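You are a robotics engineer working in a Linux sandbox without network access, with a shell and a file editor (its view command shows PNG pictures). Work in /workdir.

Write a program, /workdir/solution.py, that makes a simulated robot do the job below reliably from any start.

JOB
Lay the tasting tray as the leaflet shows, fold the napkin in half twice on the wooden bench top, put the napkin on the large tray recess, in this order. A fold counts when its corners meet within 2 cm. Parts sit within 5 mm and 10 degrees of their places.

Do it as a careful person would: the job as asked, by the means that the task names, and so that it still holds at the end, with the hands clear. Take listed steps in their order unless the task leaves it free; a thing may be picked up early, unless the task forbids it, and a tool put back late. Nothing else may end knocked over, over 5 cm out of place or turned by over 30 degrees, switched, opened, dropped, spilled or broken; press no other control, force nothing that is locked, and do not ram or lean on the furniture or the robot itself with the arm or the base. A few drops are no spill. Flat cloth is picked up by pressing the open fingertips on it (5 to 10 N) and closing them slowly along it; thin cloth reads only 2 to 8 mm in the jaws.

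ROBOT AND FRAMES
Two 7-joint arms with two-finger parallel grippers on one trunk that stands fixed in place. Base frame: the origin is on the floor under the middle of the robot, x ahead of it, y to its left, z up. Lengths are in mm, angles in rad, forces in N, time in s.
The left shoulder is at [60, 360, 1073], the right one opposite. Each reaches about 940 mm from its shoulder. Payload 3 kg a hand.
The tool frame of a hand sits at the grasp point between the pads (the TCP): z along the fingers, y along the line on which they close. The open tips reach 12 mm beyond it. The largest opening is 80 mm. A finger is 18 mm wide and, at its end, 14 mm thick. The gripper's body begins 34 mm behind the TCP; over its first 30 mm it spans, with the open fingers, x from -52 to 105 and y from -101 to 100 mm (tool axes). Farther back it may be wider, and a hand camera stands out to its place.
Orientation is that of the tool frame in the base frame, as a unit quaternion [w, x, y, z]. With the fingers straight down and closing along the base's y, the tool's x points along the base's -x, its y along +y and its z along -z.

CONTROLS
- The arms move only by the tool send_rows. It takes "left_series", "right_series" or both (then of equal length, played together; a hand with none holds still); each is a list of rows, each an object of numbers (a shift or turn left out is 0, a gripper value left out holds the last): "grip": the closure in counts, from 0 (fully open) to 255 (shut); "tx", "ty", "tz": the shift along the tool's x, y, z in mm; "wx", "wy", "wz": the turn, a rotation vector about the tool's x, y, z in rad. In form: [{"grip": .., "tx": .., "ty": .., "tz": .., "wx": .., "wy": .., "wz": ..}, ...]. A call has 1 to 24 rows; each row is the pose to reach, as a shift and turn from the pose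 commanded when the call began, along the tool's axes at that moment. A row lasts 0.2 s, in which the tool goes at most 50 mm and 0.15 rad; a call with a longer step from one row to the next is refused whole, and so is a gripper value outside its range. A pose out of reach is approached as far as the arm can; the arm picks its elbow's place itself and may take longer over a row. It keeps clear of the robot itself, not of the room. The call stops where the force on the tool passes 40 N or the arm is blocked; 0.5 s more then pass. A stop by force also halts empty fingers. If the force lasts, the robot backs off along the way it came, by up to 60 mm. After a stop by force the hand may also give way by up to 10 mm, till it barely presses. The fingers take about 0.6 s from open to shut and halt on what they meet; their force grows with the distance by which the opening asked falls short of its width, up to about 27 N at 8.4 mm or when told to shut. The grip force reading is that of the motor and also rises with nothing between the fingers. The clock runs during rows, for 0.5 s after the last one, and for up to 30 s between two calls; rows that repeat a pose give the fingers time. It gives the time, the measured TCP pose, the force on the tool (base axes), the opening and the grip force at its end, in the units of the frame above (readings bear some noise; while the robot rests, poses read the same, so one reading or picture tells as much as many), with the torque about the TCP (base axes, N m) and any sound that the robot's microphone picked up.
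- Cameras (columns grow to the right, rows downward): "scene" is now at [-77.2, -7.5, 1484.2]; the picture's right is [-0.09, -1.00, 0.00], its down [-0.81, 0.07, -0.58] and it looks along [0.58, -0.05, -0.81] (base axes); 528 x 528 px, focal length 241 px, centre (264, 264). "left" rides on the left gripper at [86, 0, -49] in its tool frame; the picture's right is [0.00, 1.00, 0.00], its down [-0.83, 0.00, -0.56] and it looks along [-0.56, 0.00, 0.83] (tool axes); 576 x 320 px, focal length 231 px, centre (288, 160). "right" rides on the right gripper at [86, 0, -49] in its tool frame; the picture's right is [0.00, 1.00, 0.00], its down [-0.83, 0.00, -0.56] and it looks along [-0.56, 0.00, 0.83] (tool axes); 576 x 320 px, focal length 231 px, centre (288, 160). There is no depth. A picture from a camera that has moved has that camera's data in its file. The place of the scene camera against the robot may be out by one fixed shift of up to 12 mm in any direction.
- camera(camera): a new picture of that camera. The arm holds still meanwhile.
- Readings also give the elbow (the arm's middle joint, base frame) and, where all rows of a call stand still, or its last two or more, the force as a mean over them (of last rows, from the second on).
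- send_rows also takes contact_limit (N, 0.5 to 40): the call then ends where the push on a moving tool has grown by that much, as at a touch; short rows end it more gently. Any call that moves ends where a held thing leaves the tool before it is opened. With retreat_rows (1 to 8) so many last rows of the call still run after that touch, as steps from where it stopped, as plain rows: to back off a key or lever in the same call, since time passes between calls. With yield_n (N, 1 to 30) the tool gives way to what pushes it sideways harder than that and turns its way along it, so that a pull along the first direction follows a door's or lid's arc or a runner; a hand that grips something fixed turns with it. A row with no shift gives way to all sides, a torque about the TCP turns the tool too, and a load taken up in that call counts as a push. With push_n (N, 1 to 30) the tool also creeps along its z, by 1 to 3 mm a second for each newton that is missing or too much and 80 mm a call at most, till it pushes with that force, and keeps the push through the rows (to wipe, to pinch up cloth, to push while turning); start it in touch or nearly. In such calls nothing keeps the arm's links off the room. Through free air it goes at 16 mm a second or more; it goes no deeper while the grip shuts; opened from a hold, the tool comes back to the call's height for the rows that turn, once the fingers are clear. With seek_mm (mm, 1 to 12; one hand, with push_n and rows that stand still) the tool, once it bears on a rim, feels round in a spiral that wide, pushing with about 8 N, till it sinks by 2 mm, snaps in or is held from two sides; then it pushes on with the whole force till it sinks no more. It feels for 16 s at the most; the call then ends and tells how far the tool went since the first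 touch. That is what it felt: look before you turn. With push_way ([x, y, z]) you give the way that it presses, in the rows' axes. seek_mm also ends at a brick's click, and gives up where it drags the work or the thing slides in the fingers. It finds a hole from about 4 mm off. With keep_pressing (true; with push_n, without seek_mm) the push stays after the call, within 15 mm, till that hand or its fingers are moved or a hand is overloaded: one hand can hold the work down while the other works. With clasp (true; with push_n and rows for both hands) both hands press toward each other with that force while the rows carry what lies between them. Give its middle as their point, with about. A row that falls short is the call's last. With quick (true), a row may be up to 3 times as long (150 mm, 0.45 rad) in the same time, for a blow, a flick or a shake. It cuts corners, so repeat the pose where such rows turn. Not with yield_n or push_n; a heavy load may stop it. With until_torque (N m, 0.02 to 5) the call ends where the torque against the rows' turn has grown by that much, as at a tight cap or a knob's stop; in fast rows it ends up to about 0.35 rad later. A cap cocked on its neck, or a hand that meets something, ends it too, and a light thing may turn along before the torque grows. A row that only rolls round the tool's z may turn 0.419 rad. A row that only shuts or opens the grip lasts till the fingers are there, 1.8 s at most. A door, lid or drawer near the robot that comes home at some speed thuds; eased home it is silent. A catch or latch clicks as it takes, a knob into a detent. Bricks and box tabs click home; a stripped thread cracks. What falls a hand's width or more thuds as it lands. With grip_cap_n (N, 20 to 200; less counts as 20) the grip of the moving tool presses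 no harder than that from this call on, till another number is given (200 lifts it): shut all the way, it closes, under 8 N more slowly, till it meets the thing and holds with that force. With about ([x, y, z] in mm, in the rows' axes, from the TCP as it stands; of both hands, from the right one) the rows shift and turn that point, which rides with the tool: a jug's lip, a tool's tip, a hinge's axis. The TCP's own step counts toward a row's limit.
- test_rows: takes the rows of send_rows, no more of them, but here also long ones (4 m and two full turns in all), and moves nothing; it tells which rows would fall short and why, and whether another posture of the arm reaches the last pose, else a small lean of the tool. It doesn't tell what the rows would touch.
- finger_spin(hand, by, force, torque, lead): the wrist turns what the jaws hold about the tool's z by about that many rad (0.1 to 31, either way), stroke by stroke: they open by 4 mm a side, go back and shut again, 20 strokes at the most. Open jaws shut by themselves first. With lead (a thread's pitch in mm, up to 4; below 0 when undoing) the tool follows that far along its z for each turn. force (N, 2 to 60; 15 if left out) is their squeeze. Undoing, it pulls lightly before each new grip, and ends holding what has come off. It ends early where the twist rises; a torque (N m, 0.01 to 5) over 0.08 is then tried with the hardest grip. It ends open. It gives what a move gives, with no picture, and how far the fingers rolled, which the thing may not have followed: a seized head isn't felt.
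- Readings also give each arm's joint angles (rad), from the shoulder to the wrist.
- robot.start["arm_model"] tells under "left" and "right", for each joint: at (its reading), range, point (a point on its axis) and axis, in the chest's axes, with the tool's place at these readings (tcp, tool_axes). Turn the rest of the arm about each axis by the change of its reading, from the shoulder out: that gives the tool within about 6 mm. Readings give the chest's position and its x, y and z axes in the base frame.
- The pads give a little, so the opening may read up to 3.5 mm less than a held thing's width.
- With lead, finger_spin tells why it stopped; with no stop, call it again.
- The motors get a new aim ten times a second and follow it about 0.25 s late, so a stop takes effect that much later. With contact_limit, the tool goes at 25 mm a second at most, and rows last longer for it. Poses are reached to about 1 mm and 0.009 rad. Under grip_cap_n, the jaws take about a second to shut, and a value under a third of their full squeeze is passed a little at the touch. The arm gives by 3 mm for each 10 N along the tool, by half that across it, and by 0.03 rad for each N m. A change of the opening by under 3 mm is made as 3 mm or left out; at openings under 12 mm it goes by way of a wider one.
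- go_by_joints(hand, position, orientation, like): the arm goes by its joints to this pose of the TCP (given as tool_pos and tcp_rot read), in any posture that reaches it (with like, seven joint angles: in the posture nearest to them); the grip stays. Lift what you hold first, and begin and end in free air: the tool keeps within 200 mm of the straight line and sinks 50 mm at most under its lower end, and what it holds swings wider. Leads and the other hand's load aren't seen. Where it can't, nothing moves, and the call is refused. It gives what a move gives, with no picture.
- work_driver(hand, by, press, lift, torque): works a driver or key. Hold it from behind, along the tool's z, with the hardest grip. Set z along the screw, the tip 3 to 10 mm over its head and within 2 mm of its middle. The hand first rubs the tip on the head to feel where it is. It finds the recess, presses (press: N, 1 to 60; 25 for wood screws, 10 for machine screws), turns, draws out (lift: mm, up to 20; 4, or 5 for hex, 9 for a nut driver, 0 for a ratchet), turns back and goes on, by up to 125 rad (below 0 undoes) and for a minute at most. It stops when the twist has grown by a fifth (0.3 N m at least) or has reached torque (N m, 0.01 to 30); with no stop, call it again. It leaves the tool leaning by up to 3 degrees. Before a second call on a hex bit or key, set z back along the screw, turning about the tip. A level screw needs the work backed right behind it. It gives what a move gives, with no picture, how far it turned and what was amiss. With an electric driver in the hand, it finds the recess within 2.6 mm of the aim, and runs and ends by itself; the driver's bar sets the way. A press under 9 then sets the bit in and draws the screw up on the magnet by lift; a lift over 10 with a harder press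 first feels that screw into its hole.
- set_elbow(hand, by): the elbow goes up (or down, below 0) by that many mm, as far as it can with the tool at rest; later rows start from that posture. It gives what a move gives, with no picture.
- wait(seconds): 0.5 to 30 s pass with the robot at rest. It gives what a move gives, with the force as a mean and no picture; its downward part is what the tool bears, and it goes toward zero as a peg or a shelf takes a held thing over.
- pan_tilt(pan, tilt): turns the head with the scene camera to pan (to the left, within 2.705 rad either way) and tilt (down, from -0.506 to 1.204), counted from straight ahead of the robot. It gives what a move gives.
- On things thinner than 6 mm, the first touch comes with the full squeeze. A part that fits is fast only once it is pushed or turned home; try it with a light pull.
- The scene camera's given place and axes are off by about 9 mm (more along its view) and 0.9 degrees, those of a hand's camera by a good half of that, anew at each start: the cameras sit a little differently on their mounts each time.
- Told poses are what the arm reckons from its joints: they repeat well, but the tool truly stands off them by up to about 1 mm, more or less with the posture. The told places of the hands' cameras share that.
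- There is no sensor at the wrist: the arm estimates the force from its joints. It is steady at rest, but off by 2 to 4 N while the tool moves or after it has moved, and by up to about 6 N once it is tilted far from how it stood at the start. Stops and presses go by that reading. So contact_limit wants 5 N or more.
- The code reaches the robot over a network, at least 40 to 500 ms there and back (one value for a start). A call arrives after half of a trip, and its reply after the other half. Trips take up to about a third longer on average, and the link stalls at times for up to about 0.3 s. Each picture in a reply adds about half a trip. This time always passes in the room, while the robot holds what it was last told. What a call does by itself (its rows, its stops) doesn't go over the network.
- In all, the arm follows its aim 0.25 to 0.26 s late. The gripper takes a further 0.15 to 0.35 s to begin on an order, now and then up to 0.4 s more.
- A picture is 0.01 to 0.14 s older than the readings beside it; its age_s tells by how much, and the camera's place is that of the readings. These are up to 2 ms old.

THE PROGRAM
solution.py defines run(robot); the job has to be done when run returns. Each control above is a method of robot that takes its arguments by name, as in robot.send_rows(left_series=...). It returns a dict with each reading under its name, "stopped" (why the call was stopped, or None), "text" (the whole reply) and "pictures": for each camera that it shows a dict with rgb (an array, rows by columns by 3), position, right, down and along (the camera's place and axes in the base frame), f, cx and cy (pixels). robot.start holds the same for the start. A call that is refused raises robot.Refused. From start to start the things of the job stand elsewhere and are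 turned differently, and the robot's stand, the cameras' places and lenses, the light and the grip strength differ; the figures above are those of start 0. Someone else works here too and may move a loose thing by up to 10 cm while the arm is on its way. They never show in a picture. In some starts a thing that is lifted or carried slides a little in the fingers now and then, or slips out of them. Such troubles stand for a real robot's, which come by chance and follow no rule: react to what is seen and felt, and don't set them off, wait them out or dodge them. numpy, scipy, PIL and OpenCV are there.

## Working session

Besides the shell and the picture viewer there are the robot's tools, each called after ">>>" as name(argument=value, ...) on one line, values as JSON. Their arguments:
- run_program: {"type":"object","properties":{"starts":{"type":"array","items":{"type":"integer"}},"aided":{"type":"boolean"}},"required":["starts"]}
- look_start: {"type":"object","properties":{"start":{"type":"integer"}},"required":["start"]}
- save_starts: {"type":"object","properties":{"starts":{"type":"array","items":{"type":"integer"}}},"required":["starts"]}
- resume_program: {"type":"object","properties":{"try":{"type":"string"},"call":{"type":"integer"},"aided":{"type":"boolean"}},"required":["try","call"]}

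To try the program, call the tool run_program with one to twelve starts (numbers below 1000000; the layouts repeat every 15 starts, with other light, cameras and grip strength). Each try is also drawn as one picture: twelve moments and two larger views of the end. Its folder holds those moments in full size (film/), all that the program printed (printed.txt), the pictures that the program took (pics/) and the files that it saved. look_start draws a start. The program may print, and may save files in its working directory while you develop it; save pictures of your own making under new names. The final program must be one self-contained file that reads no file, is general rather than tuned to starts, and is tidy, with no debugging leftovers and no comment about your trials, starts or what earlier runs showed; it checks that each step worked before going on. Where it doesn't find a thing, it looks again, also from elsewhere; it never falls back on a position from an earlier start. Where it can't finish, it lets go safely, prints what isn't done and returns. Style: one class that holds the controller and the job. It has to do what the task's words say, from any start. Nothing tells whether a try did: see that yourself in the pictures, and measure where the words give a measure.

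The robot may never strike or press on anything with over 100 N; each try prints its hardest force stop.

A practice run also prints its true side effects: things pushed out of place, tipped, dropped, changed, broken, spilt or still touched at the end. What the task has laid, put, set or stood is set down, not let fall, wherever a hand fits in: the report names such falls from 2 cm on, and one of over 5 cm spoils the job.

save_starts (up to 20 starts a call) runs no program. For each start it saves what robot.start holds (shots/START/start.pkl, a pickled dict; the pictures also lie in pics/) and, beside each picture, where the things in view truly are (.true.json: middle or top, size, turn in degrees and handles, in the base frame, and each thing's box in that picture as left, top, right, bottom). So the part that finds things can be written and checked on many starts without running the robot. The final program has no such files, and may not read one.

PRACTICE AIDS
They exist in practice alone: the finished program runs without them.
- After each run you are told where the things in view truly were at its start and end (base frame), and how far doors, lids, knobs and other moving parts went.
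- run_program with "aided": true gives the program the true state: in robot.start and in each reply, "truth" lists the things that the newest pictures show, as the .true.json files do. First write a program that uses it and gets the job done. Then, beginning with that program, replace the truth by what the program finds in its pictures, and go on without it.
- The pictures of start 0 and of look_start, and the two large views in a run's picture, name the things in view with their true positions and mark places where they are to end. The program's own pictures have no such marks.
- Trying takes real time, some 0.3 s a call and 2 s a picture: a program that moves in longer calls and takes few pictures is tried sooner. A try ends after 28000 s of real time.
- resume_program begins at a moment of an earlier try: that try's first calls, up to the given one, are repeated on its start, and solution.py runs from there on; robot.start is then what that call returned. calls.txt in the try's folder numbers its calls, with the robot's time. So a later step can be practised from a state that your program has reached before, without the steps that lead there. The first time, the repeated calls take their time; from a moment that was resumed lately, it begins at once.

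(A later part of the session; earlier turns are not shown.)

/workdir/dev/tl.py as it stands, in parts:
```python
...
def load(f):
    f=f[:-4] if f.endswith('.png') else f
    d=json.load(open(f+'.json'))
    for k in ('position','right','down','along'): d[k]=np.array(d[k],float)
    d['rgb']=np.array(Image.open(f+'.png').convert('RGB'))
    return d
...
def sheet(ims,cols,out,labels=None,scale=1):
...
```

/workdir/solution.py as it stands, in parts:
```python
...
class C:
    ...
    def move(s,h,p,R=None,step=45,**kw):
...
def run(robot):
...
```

View /tmp/a.png

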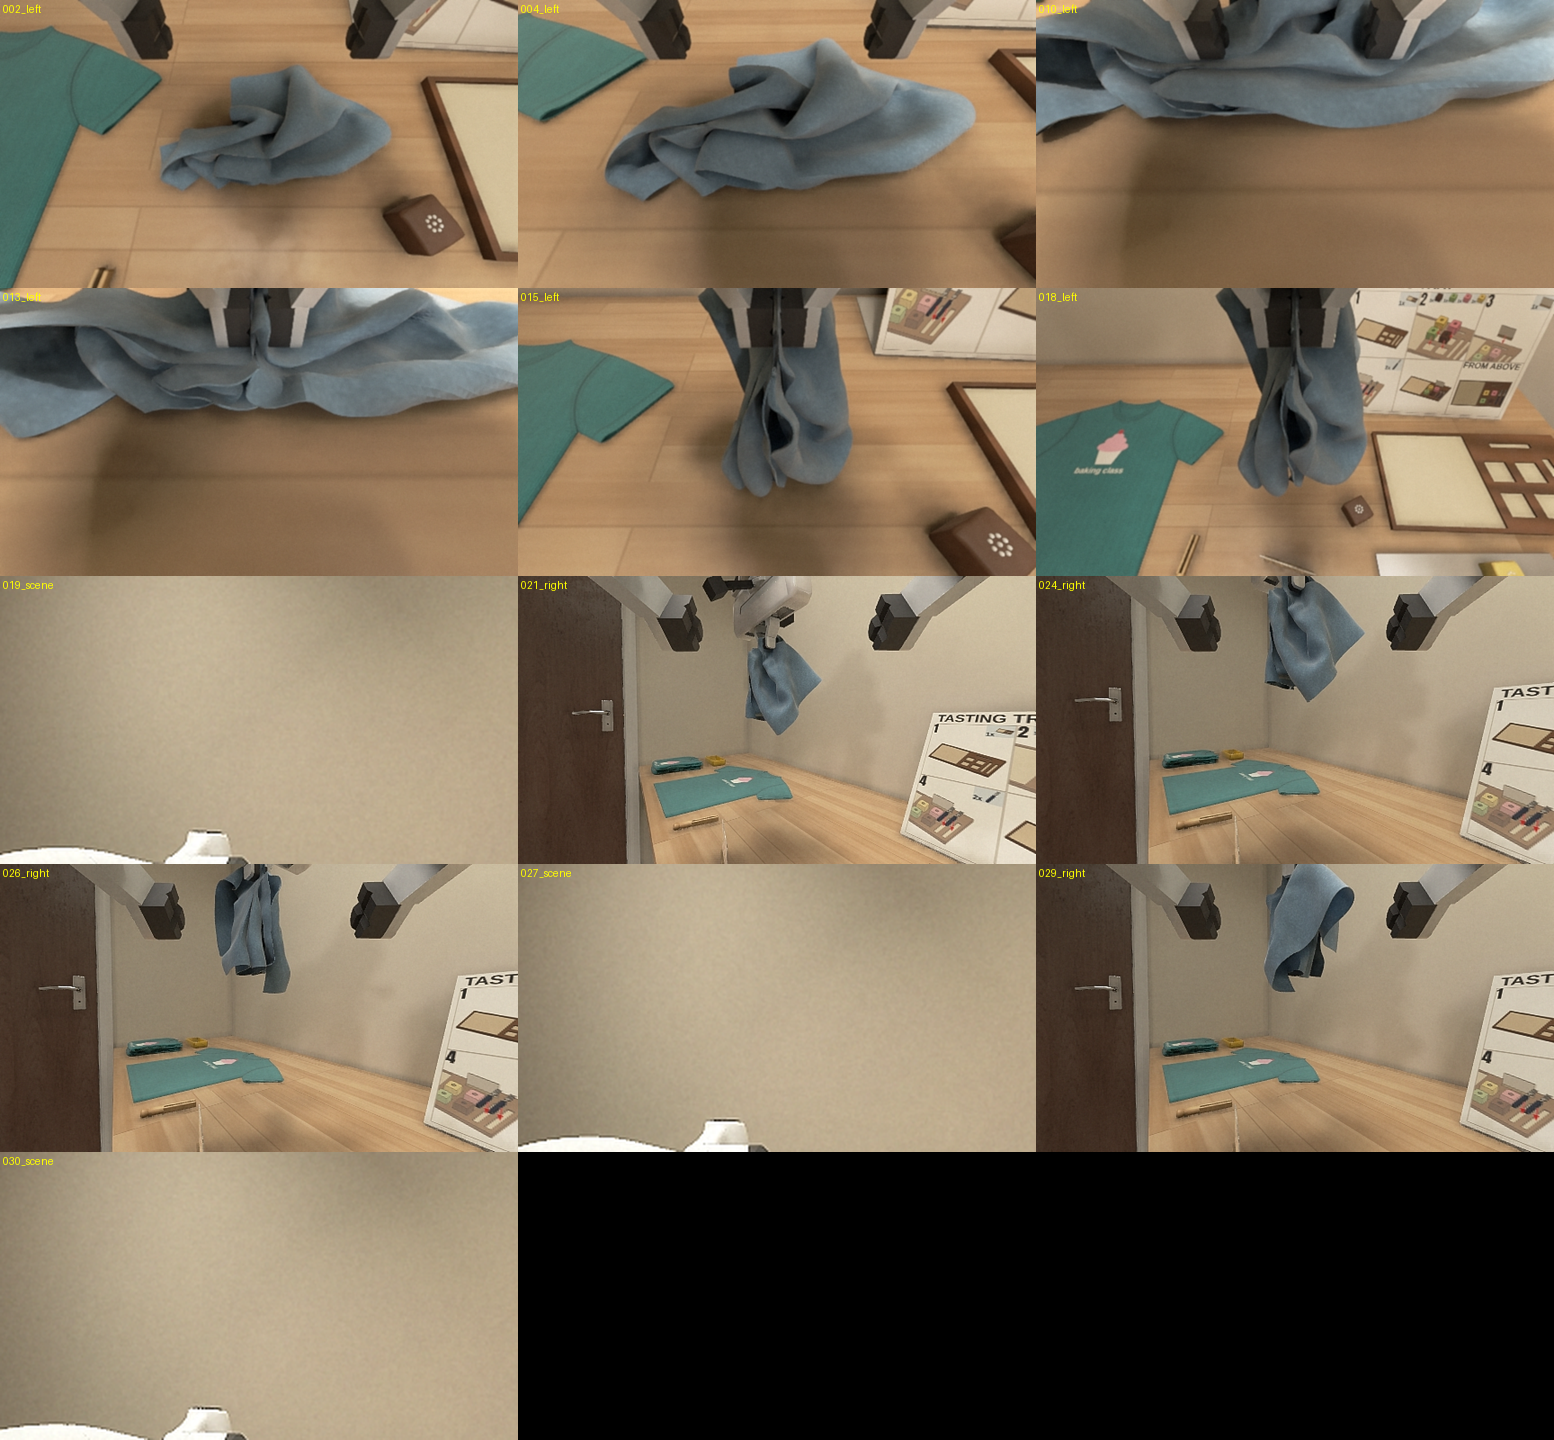

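```bash
cd /workdir/dev; cat > p0_head.py <<'EOF'
"""Lays the tasting tray, spreads and folds the napkin, and puts it in the large recess.

Lengths are in mm and angles in degrees, in the robot's base frame unless said otherwise.
"""
import itertools
from types import SimpleNamespace as Record

import cv2
import numpy as np
from scipy import ndimage
from scipy.optimize import least_squares
from scipy.spatial.transform import Rotation


class TastingJob:
    """The controller of both arms, what the cameras find, and the steps of the job."""

    class Trouble(Exception):
        """A step did not go as planned."""

    HANDS = ("left", "right")
    UP = np.array([0.0, 0.0, 1.0])
    CAMERA_IN_TOOL = np.array([86.0, 0.0, -49.0])
    TIP = 12.0
    EASY_POSTURE = np.array([0.0, 0.2, 0.0, 1.9, 0.0, 1.1, 0.0])

    def __init__(self, robot):
        self.robot = robot
        self.state = robot.start
        self.model = robot.start["arm_model"]
        self.mount = {hand: np.zeros(6) for hand in self.HANDS}
        self.tray = None

EOF
cat > p1_motion.py <<'EOF'
    # ------------------------------------------------------------------ geometry

    @staticmethod
    def turn(axis, degrees):
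        """The rotation matrix about an axis, given as a letter or a vector."""
        axis = np.eye(3)["xyz".index(axis)] if isinstance(axis, str) else np.asarray(axis, float)
        return cv2.Rodrigues(axis / np.linalg.norm(axis) * np.radians(degrees))[0]

    @classmethod
    def facing(cls, yaw=0.0, pitch=0.0, roll=0.0):
        """A tool orientation. At zero the fingers point down and the camera is on the robot's side;
        pitch swings the fingers away from the camera, roll swings them along the closing line."""
        return cls.turn("z", yaw) @ cls.turn("y", -pitch) @ cls.turn("x", roll) @ np.diag([-1.0, 1.0, -1.0])

    @staticmethod
    def unit(vector):
        vector = np.asarray(vector, float)
        return vector / np.maximum(np.linalg.norm(vector, axis=-1, keepdims=True), 1e-9)

    @staticmethod
    def wrap(degrees, period=360.0):
        return (degrees + period / 2) % period - period / 2

    @staticmethod
    def heading(vector):
        return float(np.degrees(np.arctan2(vector[1], vector[0])))

    # ------------------------------------------------------------------ kinematics

    def forward(self, hand, angles):
        """The tool's pose at these joint angles, and a point and the axis of each joint."""
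        arm = self.model[hand]
        rot, shift = np.eye(3), np.array(self.state["chest position"], float)
        points, axes = np.zeros((7, 3)), np.zeros((7, 3))
        for i in range(7):
            point, axis = np.array(arm["point"][i]), np.array(arm["axis"][i])
            points[i], axes[i] = rot @ point + shift, rot @ axis
            rot = rot @ cv2.Rodrigues(axis * (angles[i] - arm["at"][i]))[0]
            shift = points[i] - rot @ point
        return rot @ np.array(arm["tcp"]) + shift, rot @ np.array(arm["tool_axes"]).T, points, axes

    def posture(self, hand, place, rot, seed=None):
        """Joint angles with the elbow up that reach a pose well inside the limits, or None."""
        low, high = np.array(self.model[hand]["range"]).T + np.array([[0.1], [-0.1]])
        low[3] = 0.62
        if seed is None:
            starts = [np.r_[self.EASY_POSTURE[:6], wrist] for wrist in np.linspace(low[6], high[6], 7)[1::2]]
            starts.sort(key=lambda q: -np.trace(self.forward(hand, q)[1].T @ rot))
        else:
            starts = [np.array(seed, float)]
        pull = np.array([0.0, 0.0, 1.0, 0.0, 0.5, 0.0, 0.0])
        for angles in starts[:2]:
            for step in range(60):
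                here, frame, points, axes = self.forward(hand, angles)
                error = np.r_[(place - here) / 300, cv2.Rodrigues(rot @ frame.T)[0].ravel()]
                if step > 12 and np.linalg.norm(error) < 0.002:
                    return angles
                jacobian = np.r_[np.cross(axes, here - points).T / 300, axes.T]
                stuck = ((angles <= low) | (angles >= high)) & ((jacobian.T @ error > 0) == (angles >= high))
                jacobian[:, stuck] = 0
                inverse = jacobian.T @ np.linalg.inv(jacobian @ jacobian.T + 0.002 * np.eye(6))
                change = inverse @ error
                if step < 12:
                    change -= 0.3 * (np.eye(7) - inverse @ jacobian) @ (pull * angles)
                angles = np.clip(angles + change * min(1.0, 0.5 / (np.abs(change).max() + 1e-9)), low, high)
        return None

    # ------------------------------------------------------------------ moving

    def pose(self, hand):
        w, x, y, z = self.state[hand + "_tcp_rot"]
        return np.array(self.state[hand + "_tool_pos"], float), Rotation.from_quat([x, y, z, w]).as_matrix()

    def gap(self, hand):
        return float(self.state[hand + "_finger_gap"])

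    def joints(self, hand):
        return np.array(self.state[hand + "_joint angles"], float)

    def call(self, control, **arguments):
        """Runs a control, keeps its readings and tells whether it ran to its end."""
        self.state = getattr(self.robot, control)(**arguments)
        return not self.state["stopped"]

    @staticmethod
    def counts(gap):
        return float(np.clip(255 * (1 - gap / 80), 0, 255))

    def follow(self, paths, step=40.0, swing=0.13, **options):
        """Takes one or both hands through lists of poses, in step with each other.
        A pose is (place, orientation) or (place, orientation, finger gap)."""
        trail = {hand: [] for hand in paths}
        last = {hand: self.pose(hand) for hand in paths}
        for poses in zip(*paths.values()):
            legs = {hand: (np.asarray(pose[0], float) - last[hand][0],
                           Rotation.from_matrix(last[hand][1].T @ pose[1]).as_rotvec())
                    for hand, pose in zip(paths, poses)}
            count = 1 + int(max(max(np.linalg.norm(d) / step, np.linalg.norm(w) / swing) for d, w in legs.values()))
            for hand, pose in zip(paths, poses):
                (place, rot), (shift, spin) = last[hand], legs[hand]
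                trail[hand] += [(place + shift * t, rot @ cv2.Rodrigues(spin * t)[0], *pose[2:])
                                for t in np.arange(1, count + 1) / count]
                last[hand] = (np.asarray(pose[0], float), pose[1])
        total = len(next(iter(trail.values())))
        for batch in np.array_split(np.arange(total), -(-total // 22)):
            series = {}
            for hand in paths:
                place, rot = self.pose(hand)
                rows = []
                for index in batch:
                    there, frame, *gap = trail[hand][index]
                    values = np.r_[rot.T @ (there - place), Rotation.from_matrix(rot.T @ frame).as_rotvec()]
                    rows.append(dict(zip(("tx", "ty", "tz", "wx", "wy", "wz"), values.tolist())))
                    if gap:
                        rows[-1]["grip"] = self.counts(gap[0])
                series[hand + "_series"] = rows
            if not self.call("send_rows", **series, **options):
                return False
        return True

    def line(self, hand, place, rot=None, **options):
        """A straight move; tells whether it ran to its end."""
        return self.follow({hand: [(place, self.pose(hand)[1] if rot is None else rot)]}, **options)

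    def settle(self, hand, place, rot, within=0.5):
        """Takes out what is left of the error after a move."""
        for _ in range(3):
            here, frame = self.pose(hand)
            if np.linalg.norm(place - here) < within and Rotation.from_matrix(frame.T @ rot).magnitude() < 0.007:
                return
            self.line(hand, place, rot, step=10)

    def set_gap(self, hand, gap, rows=1, **options):
        gaps = np.linspace(self.gap(hand), gap, rows + 1)[1:]
        return self.call("send_rows", **{hand + "_series": [{"grip": self.counts(g)} for g in gaps]}, **options)

    def jump(self, hand, place, rot):
        """A move by the joints through free air, into the posture with the elbow up."""
        place = np.asarray(place, float)
        angles = self.posture(hand, place, rot)
        if angles is None:
            return False
        x, y, z, w = Rotation.from_matrix(rot).as_quat().tolist()
        try:
            return self.call("go_by_joints", hand=hand, position=place.tolist(), orientation=[w, x, y, z],
                             like=angles.tolist())
        except self.robot.Refused:
            return False

EOF
cat > build.py <<'EOF'
import sys,glob,os
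# build.py [experiment file]  -> /workdir/solution.py
here=os.path.dirname(os.path.abspath(__file__))
def source():
    return ''.join(open(f).read() for f in sorted(glob.glob(here+'/p[0-9]*_*.py')))
def module():
    g={}; exec(compile(source(),'job','exec'),g); return g
if __name__=='__main__':
    s=source().rstrip('\n')+'\n'
    tail=''.join(open(f).read() for f in sys.argv[1:]) if len(sys.argv)>1 else '\n\ndef run(robot):\n    TastingJob(robot).work()\n'
    open('/workdir/solution.py','w').write(s+tail)
    compile(s+tail,'solution','exec')
EOF
cat > t_ik.py <<'EOF'
import build,pickle,time,numpy as np
from types import SimpleNamespace as N
J=build.module()['TastingJob']
j=J(N(start=pickle.load(open('../shots/0/start.pkl','rb'))))
np.set_printoptions(precision=2,suppress=True)
print(j.forward('left',j.joints('left'))[:2])
def reach(h,y,z,R):
    lo,hi=500,1100
    if j.posture(h,np.array([lo,y,z]),R) is None: return None
    while hi-lo>3:
        m=(lo+hi)/2
        if j.posture(h,np.array([m,y,z]),R) is None: hi=m
        else: lo=m
    return round(lo)
t=time.time()
print('card',[(a,reach('right',-262,808,j.turn('y',-a)@j.facing(90))) for a in (0,5,10,15,20,25,30)])
print('card',[(a,reach('right',-262,808,j.turn('y',-a)@j.facing(-90))) for a in (0,5,10,15,20,25,30)])
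for y in (0,50,100,200,300): print('right',y,[(a,reach('right',y,752,j.turn([-1,1.3,0],-a)@j.facing(45))) for a in (0,10,20,30,45)])
for y in (-100,0,100,200,350): print('left',y,[(a,reach('left',y,752,j.facing(0,a))) for a in (0,10,20,30,45)])
for h,y in (('left',300),('right',-300)): print(h,[(a,None if (q:=j.posture(h,np.array([700,y,800]),j.facing(a))) is None else round(q[6],2)) for a in range(-180,180,30)])
print(time.time()-t)
EOF
python3 t_ik.py
```

```text
(array([ 575.04,  193.79, 1006.66]), array([[-1., -0.,  0.],
       [-0.,  1., -0.],
       [-0., -0., -1.]]))
card [(0, 856), (5, 873), (10, 889), (15, 903), (20, 917), (25, 929), (30, None)]
card [(0, 856), (5, 873), (10, 889), (15, 903), (20, 917), (25, 929), (30, 938)]
right 0 [(0, 770), (10, 805), (20, 833), (30, 852), (45, 868)]
right 50 [(0, 741), (10, 779), (20, 807), (30, 828), (45, 845)]
right 100 [(0, 709), (10, 748), (20, 779), (30, 800), (45, 816)]
right 200 [(0, 627), (10, 669), (20, 704), (30, 730), (45, 746)]
right 300 [(0, 505), (10, 556), (20, 598), (30, 629), (45, 650)]
left -100 [(0, 709), (10, 741), (20, 767), (30, 788), (45, 807)]
left 0 [(0, 770), (10, 800), (20, 828), (30, 847), (45, 866)]
left 100 [(0, 812), (10, 842), (20, 870), (30, 889), (45, 905)]
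left 200 [(0, 840), (10, 870), (20, 896), (30, None), (45, 929)]
left 350 [(0, 856), (10, 887), (20, 912), (30, None), (45, None)]
left [(-180, np.float64(-3.04)), (-150, np.float64(-2.52)), (-120, np.float64(-2.0)), (-90, np.float64(-1.46)), (-60, np.float64(-0.95)), (-30, np.float64(-0.43)), (0, np.float64(0.09)), (30, np.float64(0.63)), (60, np.float64(1.14)), (90, np.float64(1.66)), (120, np.float64(1.98)), (150, np.float64(-3.55))]
right [(-180, np.float64(-3.04)), (-150, np.float64(-3.55)), (-120, np.float64(1.98)), (-90, np.float64(1.66)), (-60, np.float64(1.14)), (-30, np.float64(0.63)), (0, np.float64(0.09)), (30, np.float64(-0.43)), (60, np.float64(-0.95)), (90, np.float64(-1.46)), (120, np.float64(-2.0)), (150, np.float64(-2.52))]
5.289164304733276
```

```bash
cd /workdir/dev; cat > e_collect.py <<'EOF'


def run(robot):
    import pickle
    j = TastingJob(robot)
    log = []
    truth = {}
    def things(name):
        return [t for t in robot.start['truth'] if t['name'] == name]
    def look(h, cam, R, tag, jump=True):
        p = np.array(cam, float) - R @ j.CAMERA_IN_TOOL
        ok = j.jump(h, p, R) if jump else j.line(h, p, R)
        if not ok:
            print('failed', h, tag, j.state['stopped']); return
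        o = robot.camera(camera=h)
        log.append(dict(hand=h, tag=tag, pic=o['pictures'][h], truth=o['truth'], tool=j.pose(h)))
        print(j.state['clock'], h, tag, np.round(j.pose(h)[0] - p, 1), np.round(j.joints(h), 2))
    def aim(h, at, dist, yaw, pitch, tag):
        R = j.facing(yaw, pitch)
        look(h, np.array(at) - dist * R @ np.array([-.56, 0, .83]), R, tag)
    tray = np.array(things('tasting tray')[0]['centre'])
    j.jump('left', [450, 420, 1050], j.facing())
    look('right', [670, -220, 1080], j.facing(0, -22), 'survey')
    pk = tray + [-20, -90, 7]
    aim('right', pk, 230, 0, -20, 'cal')
    aim('right', pk, 190, 0, 5, 'cal')
    aim('right', pk, 200, 80, 0, 'cal')
    aim('right', pk, 200, -80, 0, 'cal')
    def parts(h):
        for n in ('iced petit four', 'cake fork', 'flavour card'):
            for t in things(n):
                c = np.array(t['centre'])
                if (c[1] < 30) != (h == 'right'): continue
                aim(h, c, 190, 0, -20, n + ' A')
                if n == 'iced petit four': yaw = j.wrap(t['yaw'], 90)
                elif n == 'cake fork': yaw = j.wrap(t['yaw'], 180) + 90
                else: yaw = t['yaw']
                R = j.facing(yaw, 0)
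                look(h, c + [0, 0, 95] + R @ j.CAMERA_IN_TOOL, R, n + ' B')
    parts('right')
    j.jump('right', [450, -420, 1050], j.facing())
    look('left', [670, 200, 1080], j.facing(0, -22), 'survey')
    pk = tray + [-10, 80, 7]
    aim('left', pk, 280, -20, -5, 'cal')
    aim('left', pk, 220, -90, 10, 'cal')
    aim('left', pk + [0, 40, 0], 220, 0, 10, 'cal')
    parts('left')
    pickle.dump(log, open('log.pkl', 'wb'))
EOF
python3 build.py e_collect.py
```

```text
(no output)
```

>>> run_program(starts=[0], aided=true)

```text
start 0: the program ran to its end; ended at 58 s after 42 calls; force stops 0; side effects: none; picture: runs/004_start0/film.png
truly, at the start (base frame, mm): tasting tray middle [801.0, -197.0, 747.0], turned -90.0 degrees; flavour card middle [612.0, 190.0, 773.0], turned -82.0 degrees; iced petit four middle [612.0, -121.0, 763.0], turned -117.0 degrees; iced petit four middle [702.0, 166.0, 758.0], turned -60.0 degrees; iced petit four middle [611.0, -215.0, 763.0], turned 45.0 degrees; iced petit four middle [672.0, 90.0, 761.0], turned -90.0 degrees; cake fork middle [572.0, -366.0, 746.0], turned 0.0 degrees; cake fork middle [639.0, -364.0, 746.0], turned 15.0 degrees; napkin middle [824.0, 244.0, 758.0], its own corners [[816.0, 341.0, 741.0], [766.0, 268.0, 741.0], [832.0, 112.0, 741.0], [938.0, 290.0, 741.0]], 35% lying open; wooden bench top top [874.0, 370.0, 740.0], turned -90.0 degrees; large tray recess top [802.0, -95.0, 749.0], turned -90.0 degrees; clothes peg middle [642.0, 395.0, 748.0], turned -10.0 degrees; sample plate middle [635.0, -83.0, 743.0], turned -90.0 degrees
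truly, at the end (base frame, mm): tasting tray middle [801.0, -197.0, 747.0], turned -90.0 degrees; flavour card middle [612.0, 190.0, 773.0], turned -82.0 degrees; iced petit four middle [612.0, -121.0, 763.0], turned -117.0 degrees; iced petit four middle [702.0, 166.0, 758.0], turned -60.0 degrees; iced petit four middle [611.0, -215.0, 763.0], turned 45.0 degrees; iced petit four middle [672.0, 90.0, 761.0], turned -90.0 degrees; cake fork middle [572.0, -366.0, 746.0], turned 0.0 degrees; cake fork middle [639.0, -364.0, 746.0], turned 15.0 degrees; napkin middle [824.0, 244.0, 758.0], its own corners [[816.0, 341.0, 741.0], [766.0, 268.0, 741.0], [832.0, 112.0, 741.0], [938.0, 290.0, 741.0]], 35% lying open; large tray recess top [802.0, -95.0, 749.0], turned -90.0 degrees; clothes peg middle [642.0, 395.0, 748.0], turned -10.0 degrees; sample plate middle [635.0, -83.0, 743.0], turned -90.0 degrees
5.9 right survey [-0.1  0.1 -0.3] [0.16 0.82 0.04 0.97 0.04 1.73 0.19]
failed right cal None
8.3 right cal [-0.2  0.  -0.2] [ 0.12  0.66 -0.01  1.69 -0.01  0.7   0.11]
11.2 right cal [ 0.5  0.2 -0.2] [ 0.05  0.75  0.02  1.48 -0.02  0.91 -1.32]
15.9 right cal [ 0.3  0.4 -0.6] [ 0.15  0.77 -0.01  1.45  0.01  0.92  1.53]
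18.6 right iced petit four A [-0.   0.1  0.2] [0.33 0.63 0.04 1.64 0.11 1.2  0.31]
20.3 right iced petit four B [-0.2  0.2  0. ] [ 0.39  0.46  0.02  2.03 -0.02  0.65  0.89]
22.2 right iced petit four A [-0.3 -0.1 -0.3] [0.21 0.55 0.02 1.77 0.07 1.16 0.19]
24.3 right iced petit four B [ 0.  -0.3 -0.3] [ 0.24  0.39  0.02  2.15 -0.01  0.61  1.06]
26.7 right cake fork A [ 0.1 -0.3 -0.4] [-0.    0.44 -0.01  2.    0.    1.04 -0.01]
29.8 right cake fork B [0.2 0.  0. ] [-0.04  0.3   0.03  2.36 -0.03  0.48 -1.56]
32.9 right cake fork A [-0.3  0.   0.2] [ 0.    0.61 -0.01  1.72  0.01  1.16 -0.01]
36.3 right cake fork B [-0.2  0.6 -0.1] [ 0.01  0.44 -0.01  2.12  0.01  0.58 -1.84]
43.8 left survey [-0.3 -0.4 -0.3] [0.18 0.84 0.05 0.93 0.04 1.74 0.22]
failed left cal None
failed left cal None
46.1 left cal [-0.7  0.   0.2] [ 0.61  0.97 -0.03  1.1  -0.09  0.92  0.65]
47.8 left iced petit four A [-0.6  0.4 -0.2] [0.24 0.89 0.04 1.2  0.06 1.39 0.24]
49.7 left iced petit four B [-0.6  0.1 -0.3] [ 0.28  0.64  0.02  1.73 -0.01  0.77  0.83]
51.4 left iced petit four A [-0.4 -0.4 -0.1] [0.34 0.87 0.05 1.23 0.09 1.37 0.34]
53.3 left iced petit four B [ 0.2  0.2 -0.1] [0.42 0.63 0.   1.73 0.   0.78 0.42]
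54.8 left flavour card A [-0.4 -0.1 -0.1] [0.25 0.56 0.01 1.74 0.09 1.18 0.22]
57.5 left flavour card B [ 0.1  0.1 -0.1] [ 0.25  0.39  0.05  2.12 -0.03  0.64 -1.11]
```

```bash
cd /workdir/dev; sed -i "s/\[670, -220, 1080\], j.facing(0, -22)/[630, -220, 1070], j.facing(0, -15)/; s/\[670, 200, 1080\], j.facing(0, -22)/[630, 200, 1070], j.facing(0, -15)/; s/aim('right', pk, 230, 0, -20, 'cal')/aim('right', pk + [-30,0,0], 210, 0, -15, 'cal')/; s/aim('left', pk, 280, -20, -5, 'cal')/aim('left', pk + [0,30,0], 290, -30, 12, 'cal')/; s/aim('left', pk, 220, -90, 10, 'cal')/aim('left', pk + [-20,40,0], 240, -100, 15, 'cal')/; s/aim('left', pk + \[0, 40, 0\], 220, 0, 10, 'cal')/aim('left', pk + [-30, 80, 0], 220, 20, 0, 'cal')/; /np.round(j.joints/d" e_collect.py; python3 build.py e_collect.py
```

```text
(no output)
```

>>> run_program(starts=[1,2,4,5,6,7,9,10,13,14], aided=true)

```text
start 1: the program ran to its end; ended at 72 s after 46 calls; force stops 0; side effects: none; picture: runs/005_start1/film.png
truly, at the start (base frame, mm): tasting tray middle [841.0, -161.0, 747.0], turned -91.0 degrees; flavour card middle [689.0, 194.0, 773.0], turned -77.0 degrees; iced petit four middle [628.0, -146.0, 763.0], turned 91.0 degrees; iced petit four middle [603.0, 19.0, 761.0], turned -89.0 degrees; iced petit four middle [671.0, -231.0, 763.0], turned 85.0 degrees; iced petit four middle [628.0, -49.0, 763.0], turned 78.0 degrees; cake fork middle [594.0, -339.0, 746.0], turned 163.0 degrees; cake fork middle [692.0, -365.0, 746.0], turned 1.0 degrees; napkin middle [769.0, 231.0, 757.0], its own corners [[746.0, 321.0, 742.0], [732.0, 242.0, 749.0], [831.0, 117.0, 741.0], [781.0, 278.0, 761.0]], 25% lying open; wooden bench top top [874.0, 370.0, 740.0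], turned -90.0 degrees; large tray recess top [843.0, -59.0, 749.0], turned -91.0 degrees; clothes peg middle [642.0, 395.0, 748.0], turned -10.0 degrees; sample plate middle [654.0, -90.0, 743.0], turned -91.0 degrees
truly, at the end (base frame, mm): tasting tray middle [841.0, -161.0, 747.0], turned -91.0 degrees; flavour card middle [689.0, 194.0, 773.0], turned -77.0 degrees; iced petit four middle [628.0, -146.0, 763.0], turned 91.0 degrees; iced petit four middle [603.0, 19.0, 761.0], turned -89.0 degrees; iced petit four middle [671.0, -231.0, 763.0], turned 85.0 degrees; iced petit four middle [628.0, -49.0, 763.0], turned 78.0 degrees; cake fork middle [594.0, -339.0, 746.0], turned 163.0 degrees; cake fork middle [692.0, -365.0, 746.0], turned 1.0 degrees; napkin middle [769.0, 231.0, 757.0], its own corners [[746.0, 321.0, 742.0], [732.0, 242.0, 749.0], [831.0, 117.0, 741.0], [781.0, 278.0, 761.0]], 25% lying open; wooden bench top top [874.0, 370.0, 740.0], turned -90.0 degrees; large tray recess top [843.0, -59.0, 749.0], turned -91.0 degrees; clothes peg middle [642.0, 395.0, 748.0], turned -10.0 degrees; sample plate middle [654.0, -90.0, 743.0], turned -91.0 degrees
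failed left cal None

start 2: the program ran to its end; ended at 84 s after 48 calls; force stops 0; side effects: none; picture: runs/005_start2/film.png
truly, at the start (base frame, mm): tasting tray middle [805.0, -197.0, 747.0], turned -92.0 degrees; flavour card middle [628.0, 268.0, 773.0], turned -88.0 degrees; iced petit four middle [627.0, 34.0, 763.0], turned 53.0 degrees; iced petit four middle [581.0, -43.0, 762.0], turned 166.0 degrees; iced petit four middle [648.0, -64.0, 763.0], turned -3.0 degrees; iced petit four middle [713.0, 152.0, 757.0], turned 164.0 degrees; cake fork middle [584.0, -343.0, 746.0], turned -7.0 degrees; cake fork middle [638.0, -362.0, 746.0], turned 2.0 degrees; napkin middle [815.0, 249.0, 760.0], its own corners [[804.0, 341.0, 742.0], [786.0, 246.0, 741.0], [837.0, 108.0, 741.0], [889.0, 300.0, 741.0]], 25% lying open; wooden bench top top [874.0, 370.0, 740.0], turned -90.0 degrees; large tray recess top [809.0, -95.0, 749.0], turned -92.0 degrees; clothes peg middle [642.0, 395.0, 748.0], turned -10.0 degrees; sample plate middle [626.0, -105.0, 743.0], turned -92.0 degrees
truly, at the end (base frame, mm): tasting tray middle [805.0, -197.0, 747.0], turned -92.0 degrees; flavour card middle [628.0, 268.0, 773.0], turned -88.0 degrees; iced petit four middle [627.0, 34.0, 763.0], turned 53.0 degrees; iced petit four middle [581.0, -43.0, 762.0], turned 166.0 degrees; iced petit four middle [648.0, -64.0, 763.0], turned -3.0 degrees; iced petit four middle [713.0, 152.0, 757.0], turned 164.0 degrees; cake fork middle [584.0, -343.0, 746.0], turned -7.0 degrees; cake fork middle [638.0, -362.0, 746.0], turned 2.0 degrees; napkin middle [815.0, 249.0, 760.0], its own corners [[804.0, 341.0, 742.0], [786.0, 246.0, 741.0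], [837.0, 108.0, 741.0], [889.0, 300.0, 741.0]], 25% lying open; large tray recess top [809.0, -95.0, 749.0], turned -92.0 degrees; clothes peg middle [642.0, 395.0, 748.0], turned -10.0 degrees; sample plate middle [626.0, -105.0, 743.0], turned -92.0 degrees; teal t-shirt middle [819.0, 640.0, 742.0], its own corners (two of the hem, then the upper outer ends) [[587.0, 806.0, 742.0], [587.0, 473.0, 742.0], [933.0, 387.0, 743.0], [933.0, 892.0, 743.0]], the middle of its top edge [1021.0, 640.0, 742.0], 100% lying open

start 4: the program ran to its end; ended at 74 s after 44 calls; force stops 0; side effects: none; picture: runs/005_start4/film.png
truly, at the start (base frame, mm): tasting tray middle [800.0, -234.0, 747.0], turned -87.0 degrees; flavour card middle [593.0, 83.0, 773.0], turned -107.0 degrees; iced petit four middle [627.0, -184.0, 763.0], turned -86.0 degrees; iced petit four middle [728.0, 38.0, 758.0], turned -138.0 degrees; iced petit four middle [600.0, -265.0, 763.0], turned -76.0 degrees; iced petit four middle [575.0, -31.0, 761.0], turned -74.0 degrees; cake fork middle [597.0, -411.0, 746.0], turned 11.0 degrees; cake fork middle [645.0, -391.0, 746.0], turned 6.0 degrees; napkin middle [822.0, 156.0, 758.0], its own corners [[801.0, 248.0, 741.0], [767.0, 168.0, 741.0], [824.0, -15.0, 741.0], [858.0, 207.0, 743.0]], 31% lying open; wooden bench top top [874.0, 320.0, 740.0], turned -90.0 degrees; large tray recess top [794.0, -133.0, 749.0], turned -87.0 degrees; sample plate middle [627.0, -145.0, 743.0], turned -90.0 degrees; clothes peg middle [642.0, 345.0, 748.0], turned -10.0 degrees
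truly, at the end (base frame, mm): tasting tray middle [800.0, -234.0, 747.0], turned -87.0 degrees; flavour card middle [593.0, 83.0, 773.0], turned -107.0 degrees; iced petit four middle [627.0, -184.0, 763.0], turned -86.0 degrees; iced petit four middle [728.0, 38.0, 758.0], turned -138.0 degrees; iced petit four middle [600.0, -265.0, 763.0], turned -76.0 degrees; iced petit four middle [575.0, -31.0, 761.0], turned -74.0 degrees; cake fork middle [597.0, -411.0, 746.0], turned 11.0 degrees; cake fork middle [645.0, -391.0, 746.0], turned 6.0 degrees; napkin middle [822.0, 156.0, 758.0], its own corners [[801.0, 248.0, 741.0], [767.0, 168.0, 741.0], [824.0, -15.0, 741.0], [858.0, 207.0, 743.0]], 31% lying open; wooden bench top top [874.0, 320.0, 740.0], turned -90.0 degrees; large tray recess top [794.0, -133.0, 749.0], turned -87.0 degrees; sample plate middle [627.0, -145.0, 743.0], turned -90.0 degrees; clothes peg middle [642.0, 345.0, 748.0], turned -10.0 degrees
failed left cal None
failed left iced petit four A None

start 5: the program ran to its end; ended at 58 s after 44 calls; force stops 0; side effects: none; picture: runs/005_start5/film.png
truly, at the start (base frame, mm): tasting tray middle [815.0, -287.0, 747.0], turned -87.0 degrees; flavour card middle [618.0, 69.0, 773.0], turned -102.0 degrees; iced petit four middle [654.0, -252.0, 763.0], turned 78.0 degrees; iced petit four middle [626.0, -328.0, 764.0], turned -173.0 degrees; iced petit four middle [673.0, 92.0, 757.0], turned 168.0 degrees; iced petit four middle [585.0, -136.0, 762.0], turned -9.0 degrees; cake fork middle [563.0, -325.0, 746.0], turned 177.0 degrees; cake fork middle [659.0, -440.0, 746.0], turned 4.0 degrees; napkin middle [812.0, 108.0, 758.0], its own corners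 [[796.0, 202.0, 742.0], [768.0, 112.0, 741.0], [843.0, -27.0, 741.0], [853.0, 147.0, 745.0]], 27% lying open; wooden bench top top [874.0, 270.0, 740.0], turned -90.0 degrees; large tray recess top [811.0, -185.0, 749.0], turned -87.0 degrees; clothes peg middle [642.0, 295.0, 748.0], turned -10.0 degrees
truly, at the end (base frame, mm): tasting tray middle [815.0, -287.0, 747.0], turned -87.0 degrees; flavour card middle [618.0, 69.0, 773.0], turned -102.0 degrees; iced petit four middle [654.0, -252.0, 763.0], turned 78.0 degrees; iced petit four middle [626.0, -328.0, 764.0], turned -173.0 degrees; iced petit four middle [673.0, 92.0, 757.0], turned 168.0 degrees; iced petit four middle [585.0, -136.0, 762.0], turned -9.0 degrees; cake fork middle [563.0, -325.0, 746.0], turned 177.0 degrees; cake fork middle [659.0, -440.0, 746.0], turned 4.0 degrees; napkin middle [812.0, 108.0, 758.0], its own corners [[796.0, 202.0, 742.0], [768.0, 112.0, 741.0], [843.0, -27.0, 741.0], [853.0, 147.0, 745.0]], 27% lying open; wooden bench top top [874.0, 270.0, 740.0], turned -90.0 degrees; large tray recess top [811.0, -185.0, 749.0], turned -87.0 degrees; clothes peg middle [642.0, 295.0, 748.0], turned -10.0 degrees; sample plate middle [627.0, -195.0, 743.0], turned -90.0 degrees
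failed left cal None
failed left cal None

start 6: the program ran to its end; ended at 78 s after 46 calls; force stops 0; side effects: none; picture: runs/005_start6/film.png
truly, at the start (base frame, mm): tasting tray middle [819.0, -194.0, 747.0], turned -90.0 degrees; flavour card middle [628.0, 165.0, 773.0], turned -91.0 degrees; iced petit four middle [685.0, 114.0, 757.0], turned -142.0 degrees; iced petit four middle [586.0, -42.0, 762.0], turned -171.0 degrees; iced petit four middle [621.0, -228.0, 763.0], turned -170.0 degrees; iced petit four middle [681.0, 244.0, 757.0], turned 95.0 degrees; cake fork middle [586.0, -365.0, 746.0], turned -161.0 degrees; cake fork middle [663.0, -347.0, 746.0], turned -3.0 degrees; napkin middle [826.0, 265.0, 759.0], its own corners [[808.0, 359.0, 741.0], [784.0, 275.0, 741.0], [862.0, 129.0, 741.0], [912.0, 313.0, 741.0]], 25% lying open; wooden bench top top [874.0, 370.0, 740.0], turned -90.0 degrees; large tray recess top [818.0, -92.0, 749.0], turned -90.0 degrees; clothes peg middle [642.0, 395.0, 748.0], turned -10.0 degrees; sample plate middle [634.0, -106.0, 743.0], turned -86.0 degrees
truly, at the end (base frame, mm): tasting tray middle [819.0, -194.0, 747.0], turned -90.0 degrees; flavour card middle [628.0, 165.0, 773.0], turned -91.0 degrees; iced petit four middle [685.0, 114.0, 757.0], turned -142.0 degrees; iced petit four middle [586.0, -42.0, 762.0], turned -171.0 degrees; iced petit four middle [621.0, -228.0, 763.0], turned -170.0 degrees; iced petit four middle [681.0, 244.0, 757.0], turned 95.0 degrees; cake fork middle [586.0, -365.0, 746.0], turned -161.0 degrees; cake fork middle [663.0, -347.0, 746.0], turned -3.0 degrees; napkin middle [826.0, 265.0, 759.0], its own corners [[808.0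, 359.0, 741.0], [784.0, 275.0, 741.0], [862.0, 129.0, 741.0], [912.0, 313.0, 741.0]], 25% lying open; wooden bench top top [874.0, 370.0, 740.0], turned -90.0 degrees; large tray recess top [818.0, -92.0, 749.0], turned -90.0 degrees; clothes peg middle [642.0, 395.0, 748.0], turned -10.0 degrees; sample plate middle [634.0, -106.0, 743.0], turned -86.0 degrees
failed left cal None

start 7: the program ran to its end; ended at 60 s after 48 calls; force stops 0; side effects: none; picture: runs/005_start7/film.png
truly, at the start (base frame, mm): tasting tray middle [794.0, -167.0, 747.0], turned -90.0 degrees; flavour card middle [689.0, 221.0, 773.0], turned -78.0 degrees; iced petit four middle [616.0, -33.0, 763.0], turned -145.0 degrees; iced petit four middle [582.0, 67.0, 762.0], turned -64.0 degrees; iced petit four middle [627.0, -160.0, 763.0], turned -86.0 degrees; iced petit four middle [726.0, 131.0, 757.0], turned -85.0 degrees; cake fork middle [601.0, -288.0, 746.0], turned 2.0 degrees; cake fork middle [645.0, -303.0, 746.0], turned -1.0 degrees; napkin middle [820.0, 261.0, 756.0], its own corners [[786.0, 373.0, 741.0], [776.0, 286.0, 741.0], [840.0, 144.0, 741.0], [935.0, 329.0, 741.0]], 37% lying open; wooden bench top top [874.0, 420.0, 740.0], turned -90.0 degrees; large tray recess top [794.0, -65.0, 749.0], turned -90.0 degrees; sample plate middle [626.0, -45.0, 743.0], turned -89.0 degrees; clothes peg middle [642.0, 445.0, 748.0], turned -10.0 degrees
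truly, at the end (base frame, mm): tasting tray middle [794.0, -167.0, 747.0], turned -90.0 degrees; flavour card middle [689.0, 221.0, 773.0], turned -78.0 degrees; iced petit four middle [616.0, -33.0, 763.0], turned -145.0 degrees; iced petit four middle [582.0, 67.0, 762.0], turned -64.0 degrees; iced petit four middle [627.0, -160.0, 763.0], turned -86.0 degrees; iced petit four middle [726.0, 131.0, 757.0], turned -85.0 degrees; cake fork middle [601.0, -288.0, 746.0], turned 2.0 degrees; cake fork middle [645.0, -303.0, 746.0], turned -1.0 degrees; napkin middle [820.0, 261.0, 756.0], its own corners [[786.0, 373.0, 741.0], [776.0, 286.0, 741.0], [840.0, 144.0, 741.0], [935.0, 329.0, 741.0]], 37% lying open; wooden bench top top [874.0, 420.0, 740.0], turned -90.0 degrees; large tray recess top [794.0, -65.0, 749.0], turned -90.0 degrees; clothes peg middle [642.0, 445.0, 748.0], turned -10.0 degrees; sample plate middle [626.0, -45.0, 743.0], turned -89.0 degrees; leaflet middle [1024.0, -72.0, 873.0], turned -91.0 degrees

start 9: the program ran to its end; ended at 78 s after 48 calls; force stops 0; side effects: none; picture: runs/005_start9/film.png
truly, at the start (base frame, mm): tasting tray middle [803.0, -187.0, 747.0], turned -92.0 degrees; flavour card middle [727.0, 143.0, 773.0], turned -85.0 degrees; iced petit four middle [596.0, -117.0, 763.0], turned 27.0 degrees; iced petit four middle [669.0, 237.0, 758.0], turned -175.0 degrees; iced petit four middle [581.0, -205.0, 762.0], turned -153.0 degrees; iced petit four middle [602.0, 48.0, 763.0], turned 1.0 degrees; cake fork middle [600.0, -354.0, 746.0], turned -8.0 degrees; cake fork middle [650.0, -329.0, 746.0], turned -11.0 degrees; napkin middle [813.0, 230.0, 757.0], its own corners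 [[798.0, 333.0, 741.0], [767.0, 249.0, 741.0], [836.0, 89.0, 741.0], [922.0, 303.0, 741.0]], 35% lying open; wooden bench top top [874.0, 370.0, 740.0], turned -90.0 degrees; large tray recess top [806.0, -85.0, 749.0], turned -92.0 degrees; sample plate middle [627.0, -83.0, 743.0], turned -90.0 degrees; clothes peg middle [642.0, 395.0, 748.0], turned -10.0 degrees
truly, at the end (base frame, mm): tasting tray middle [803.0, -187.0, 747.0], turned -92.0 degrees; flavour card middle [727.0, 143.0, 773.0], turned -85.0 degrees; iced petit four middle [596.0, -117.0, 763.0], turned 27.0 degrees; iced petit four middle [669.0, 237.0, 758.0], turned -175.0 degrees; iced petit four middle [581.0, -205.0, 762.0], turned -153.0 degrees; iced petit four middle [602.0, 48.0, 763.0], turned 1.0 degrees; cake fork middle [600.0, -354.0, 746.0], turned -8.0 degrees; cake fork middle [650.0, -329.0, 746.0], turned -11.0 degrees; napkin middle [813.0, 230.0, 757.0], its own corners [[798.0, 333.0, 741.0], [767.0, 249.0, 741.0], [836.0, 89.0, 741.0], [922.0, 303.0, 741.0]], 35% lying open; wooden bench top top [874.0, 370.0, 740.0], turned -90.0 degrees; large tray recess top [806.0, -85.0, 749.0], turned -92.0 degrees; sample plate middle [627.0, -83.0, 743.0], turned -90.0 degrees; clothes peg middle [642.0, 395.0, 748.0], turned -10.0 degrees; leaflet middle [1047.0, -115.0, 873.0], turned -91.0 degrees

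start 10: the program ran to its end; ended at 62 s after 48 calls; force stops 0; side effects: none; picture: runs/005_start10/film.png
truly, at the start (base frame, mm): tasting tray middle [802.0, -187.0, 747.0], turned -91.0 degrees; flavour card middle [589.0, 246.0, 773.0], turned -108.0 degrees; iced petit four middle [583.0, -85.0, 763.0], turned -48.0 degrees; iced petit four middle [668.0, 75.0, 761.0], turned -102.0 degrees; iced petit four middle [599.0, -220.0, 763.0], turned 50.0 degrees; iced petit four middle [572.0, -17.0, 761.0], turned -85.0 degrees; cake fork middle [597.0, -367.0, 746.0], turned 17.0 degrees; cake fork middle [656.0, -340.0, 746.0], turned -3.0 degrees; napkin middle [821.0, 227.0, 758.0], its own corners [[805.0, 335.0, 741.0], [785.0, 250.0, 741.0], [825.0, 79.0, 741.0], [931.0, 253.0, 741.0]], 29% lying open; wooden bench top top [874.0, 370.0, 740.0], turned -90.0 degrees; large tray recess top [804.0, -85.0, 749.0], turned -91.0 degrees; sample plate middle [622.0, -96.0, 743.0], turned -88.0 degrees; clothes peg middle [642.0, 395.0, 748.0], turned -10.0 degrees
truly, at the end (base frame, mm): tasting tray middle [802.0, -187.0, 747.0], turned -91.0 degrees; flavour card middle [589.0, 246.0, 773.0], turned -108.0 degrees; iced petit four middle [583.0, -85.0, 763.0], turned -48.0 degrees; iced petit four middle [668.0, 75.0, 761.0], turned -102.0 degrees; iced petit four middle [599.0, -220.0, 763.0], turned 50.0 degrees; iced petit four middle [572.0, -17.0, 761.0], turned -85.0 degrees; cake fork middle [597.0, -367.0, 746.0], turned 17.0 degrees; cake fork middle [656.0, -340.0, 746.0], turned -3.0 degrees; napkin middle [821.0, 227.0, 758.0], its own corners [[805.0, 335.0, 741.0], [785.0, 250.0, 741.0], [825.0, 79.0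, 741.0], [931.0, 253.0, 741.0]], 29% lying open; large tray recess top [804.0, -85.0, 749.0], turned -91.0 degrees; clothes peg middle [642.0, 395.0, 748.0], turned -10.0 degrees; sample plate middle [622.0, -96.0, 743.0], turned -88.0 degrees

start 13: the program ran to its end; ended at 52 s after 44 calls; force stops 0; side effects: none; picture: runs/005_start13/film.png
truly, at the start (base frame, mm): tasting tray middle [823.0, -244.0, 747.0], turned -87.0 degrees; flavour card middle [622.0, 136.0, 773.0], turned -87.0 degrees; iced petit four middle [598.0, -51.0, 763.0], turned 70.0 degrees; iced petit four middle [684.0, 110.0, 758.0], turned -48.0 degrees; iced petit four middle [650.0, -261.0, 763.0], turned 79.0 degrees; iced petit four middle [647.0, -119.0, 763.0], turned -26.0 degrees; cake fork middle [560.0, -189.0, 746.0], turned 180.0 degrees; cake fork middle [610.0, -376.0, 746.0], turned 153.0 degrees; napkin middle [808.0, 211.0, 757.0], its own corners [[813.0, 298.0, 742.0], [771.0, 222.0, 741.0], [844.0, 76.0, 741.0], [897.0, 252.0, 741.0]], 26% lying open; wooden bench top top [874.0, 320.0, 740.0], turned -90.0 degrees; large tray recess top [817.0, -142.0, 749.0], turned -87.0 degrees; sample plate middle [627.0, -145.0, 743.0], turned -90.0 degrees; clothes peg middle [642.0, 345.0, 748.0], turned -10.0 degrees
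truly, at the end (base frame, mm): tasting tray middle [823.0, -244.0, 747.0], turned -87.0 degrees; flavour card middle [622.0, 136.0, 773.0], turned -87.0 degrees; iced petit four middle [598.0, -51.0, 763.0], turned 70.0 degrees; iced petit four middle [684.0, 110.0, 758.0], turned -48.0 degrees; iced petit four middle [650.0, -261.0, 763.0], turned 79.0 degrees; iced petit four middle [647.0, -119.0, 763.0], turned -26.0 degrees; cake fork middle [560.0, -189.0, 746.0], turned 180.0 degrees; cake fork middle [610.0, -376.0, 746.0], turned 153.0 degrees; napkin middle [808.0, 211.0, 757.0], its own corners [[813.0, 298.0, 742.0], [771.0, 222.0, 741.0], [844.0, 76.0, 741.0], [897.0, 252.0, 741.0]], 26% lying open; large tray recess top [817.0, -142.0, 749.0], turned -87.0 degrees; clothes peg middle [642.0, 345.0, 748.0], turned -10.0 degrees; sample plate middle [627.0, -145.0, 743.0], turned -90.0 degrees
failed left cal None
failed left cal None

start 14: the program ran to its end; ended at 60 s after 44 calls; force stops 0; side effects: none; picture: runs/005_start14/film.png
truly, at the start (base frame, mm): tasting tray middle [822.0, -214.0, 747.0], turned -91.0 degrees; flavour card middle [611.0, 154.0, 773.0], turned -65.0 degrees; iced petit four middle [639.0, -12.0, 763.0], turned 83.0 degrees; iced petit four middle [681.0, 148.0, 758.0], turned -133.0 degrees; iced petit four middle [632.0, -202.0, 763.0], turned -91.0 degrees; iced petit four middle [627.0, -99.0, 763.0], turned -96.0 degrees; cake fork middle [665.0, -389.0, 746.0], turned 13.0 degrees; cake fork middle [602.0, -406.0, 746.0], turned -169.0 degrees; napkin middle [806.0, 206.0, 757.0], its own corners [[786.0, 296.0, 742.0], [765.0, 223.0, 741.0], [828.0, 71.0, 741.0], [899.0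, 263.0, 741.0]], 31% lying open; wooden bench top top [874.0, 320.0, 740.0], turned -90.0 degrees; large tray recess top [824.0, -112.0, 749.0], turned -91.0 degrees; sample plate middle [624.0, -137.0, 743.0], turned -94.0 degrees; clothes peg middle [642.0, 345.0, 748.0], turned -10.0 degrees
truly, at the end (base frame, mm): tasting tray middle [822.0, -214.0, 747.0], turned -91.0 degrees; flavour card middle [611.0, 154.0, 773.0], turned -65.0 degrees; iced petit four middle [639.0, -12.0, 763.0], turned 83.0 degrees; iced petit four middle [681.0, 148.0, 758.0], turned -133.0 degrees; iced petit four middle [632.0, -202.0, 763.0], turned -91.0 degrees; iced petit four middle [627.0, -99.0, 763.0], turned -96.0 degrees; cake fork middle [665.0, -389.0, 746.0], turned 13.0 degrees; cake fork middle [602.0, -406.0, 746.0], turned -169.0 degrees; napkin middle [806.0, 206.0, 757.0], its own corners [[786.0, 296.0, 742.0], [765.0, 223.0, 741.0], [828.0, 71.0, 741.0], [899.0, 263.0, 741.0]], 31% lying open; large tray recess top [824.0, -112.0, 749.0], turned -91.0 degrees; clothes peg middle [642.0, 345.0, 748.0], turned -10.0 degrees; sample plate middle [624.0, -137.0, 743.0], turned -94.0 degrees
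failed left cal None
failed left cal None
```

```bash
cd /workdir/dev; cat >> tl.py <<'EOF'
def logs(pat='005_*'):
    for d in sorted(glob.glob('/workdir/runs/'+pat),key=lambda s:(s.split('/')[-1][:3],int(s.split('start')[-1]))):
        if os.path.exists(d+'/log.pkl'): yield int(d.split('start')[-1]),pickle.load(open(d+'/log.pkl','rb'))
EOF
python3 -c "
from tl import *
ims=[];lab=[]
for s,L in logs():
    for e in L:
        if e['tag']=='survey': ims.append(e['pic']['rgb'][::-1,::-1]); lab.append(s)
sheet(ims,4,'/tmp/a.png',lab,0.75)
"
```

```text
(no output)
```

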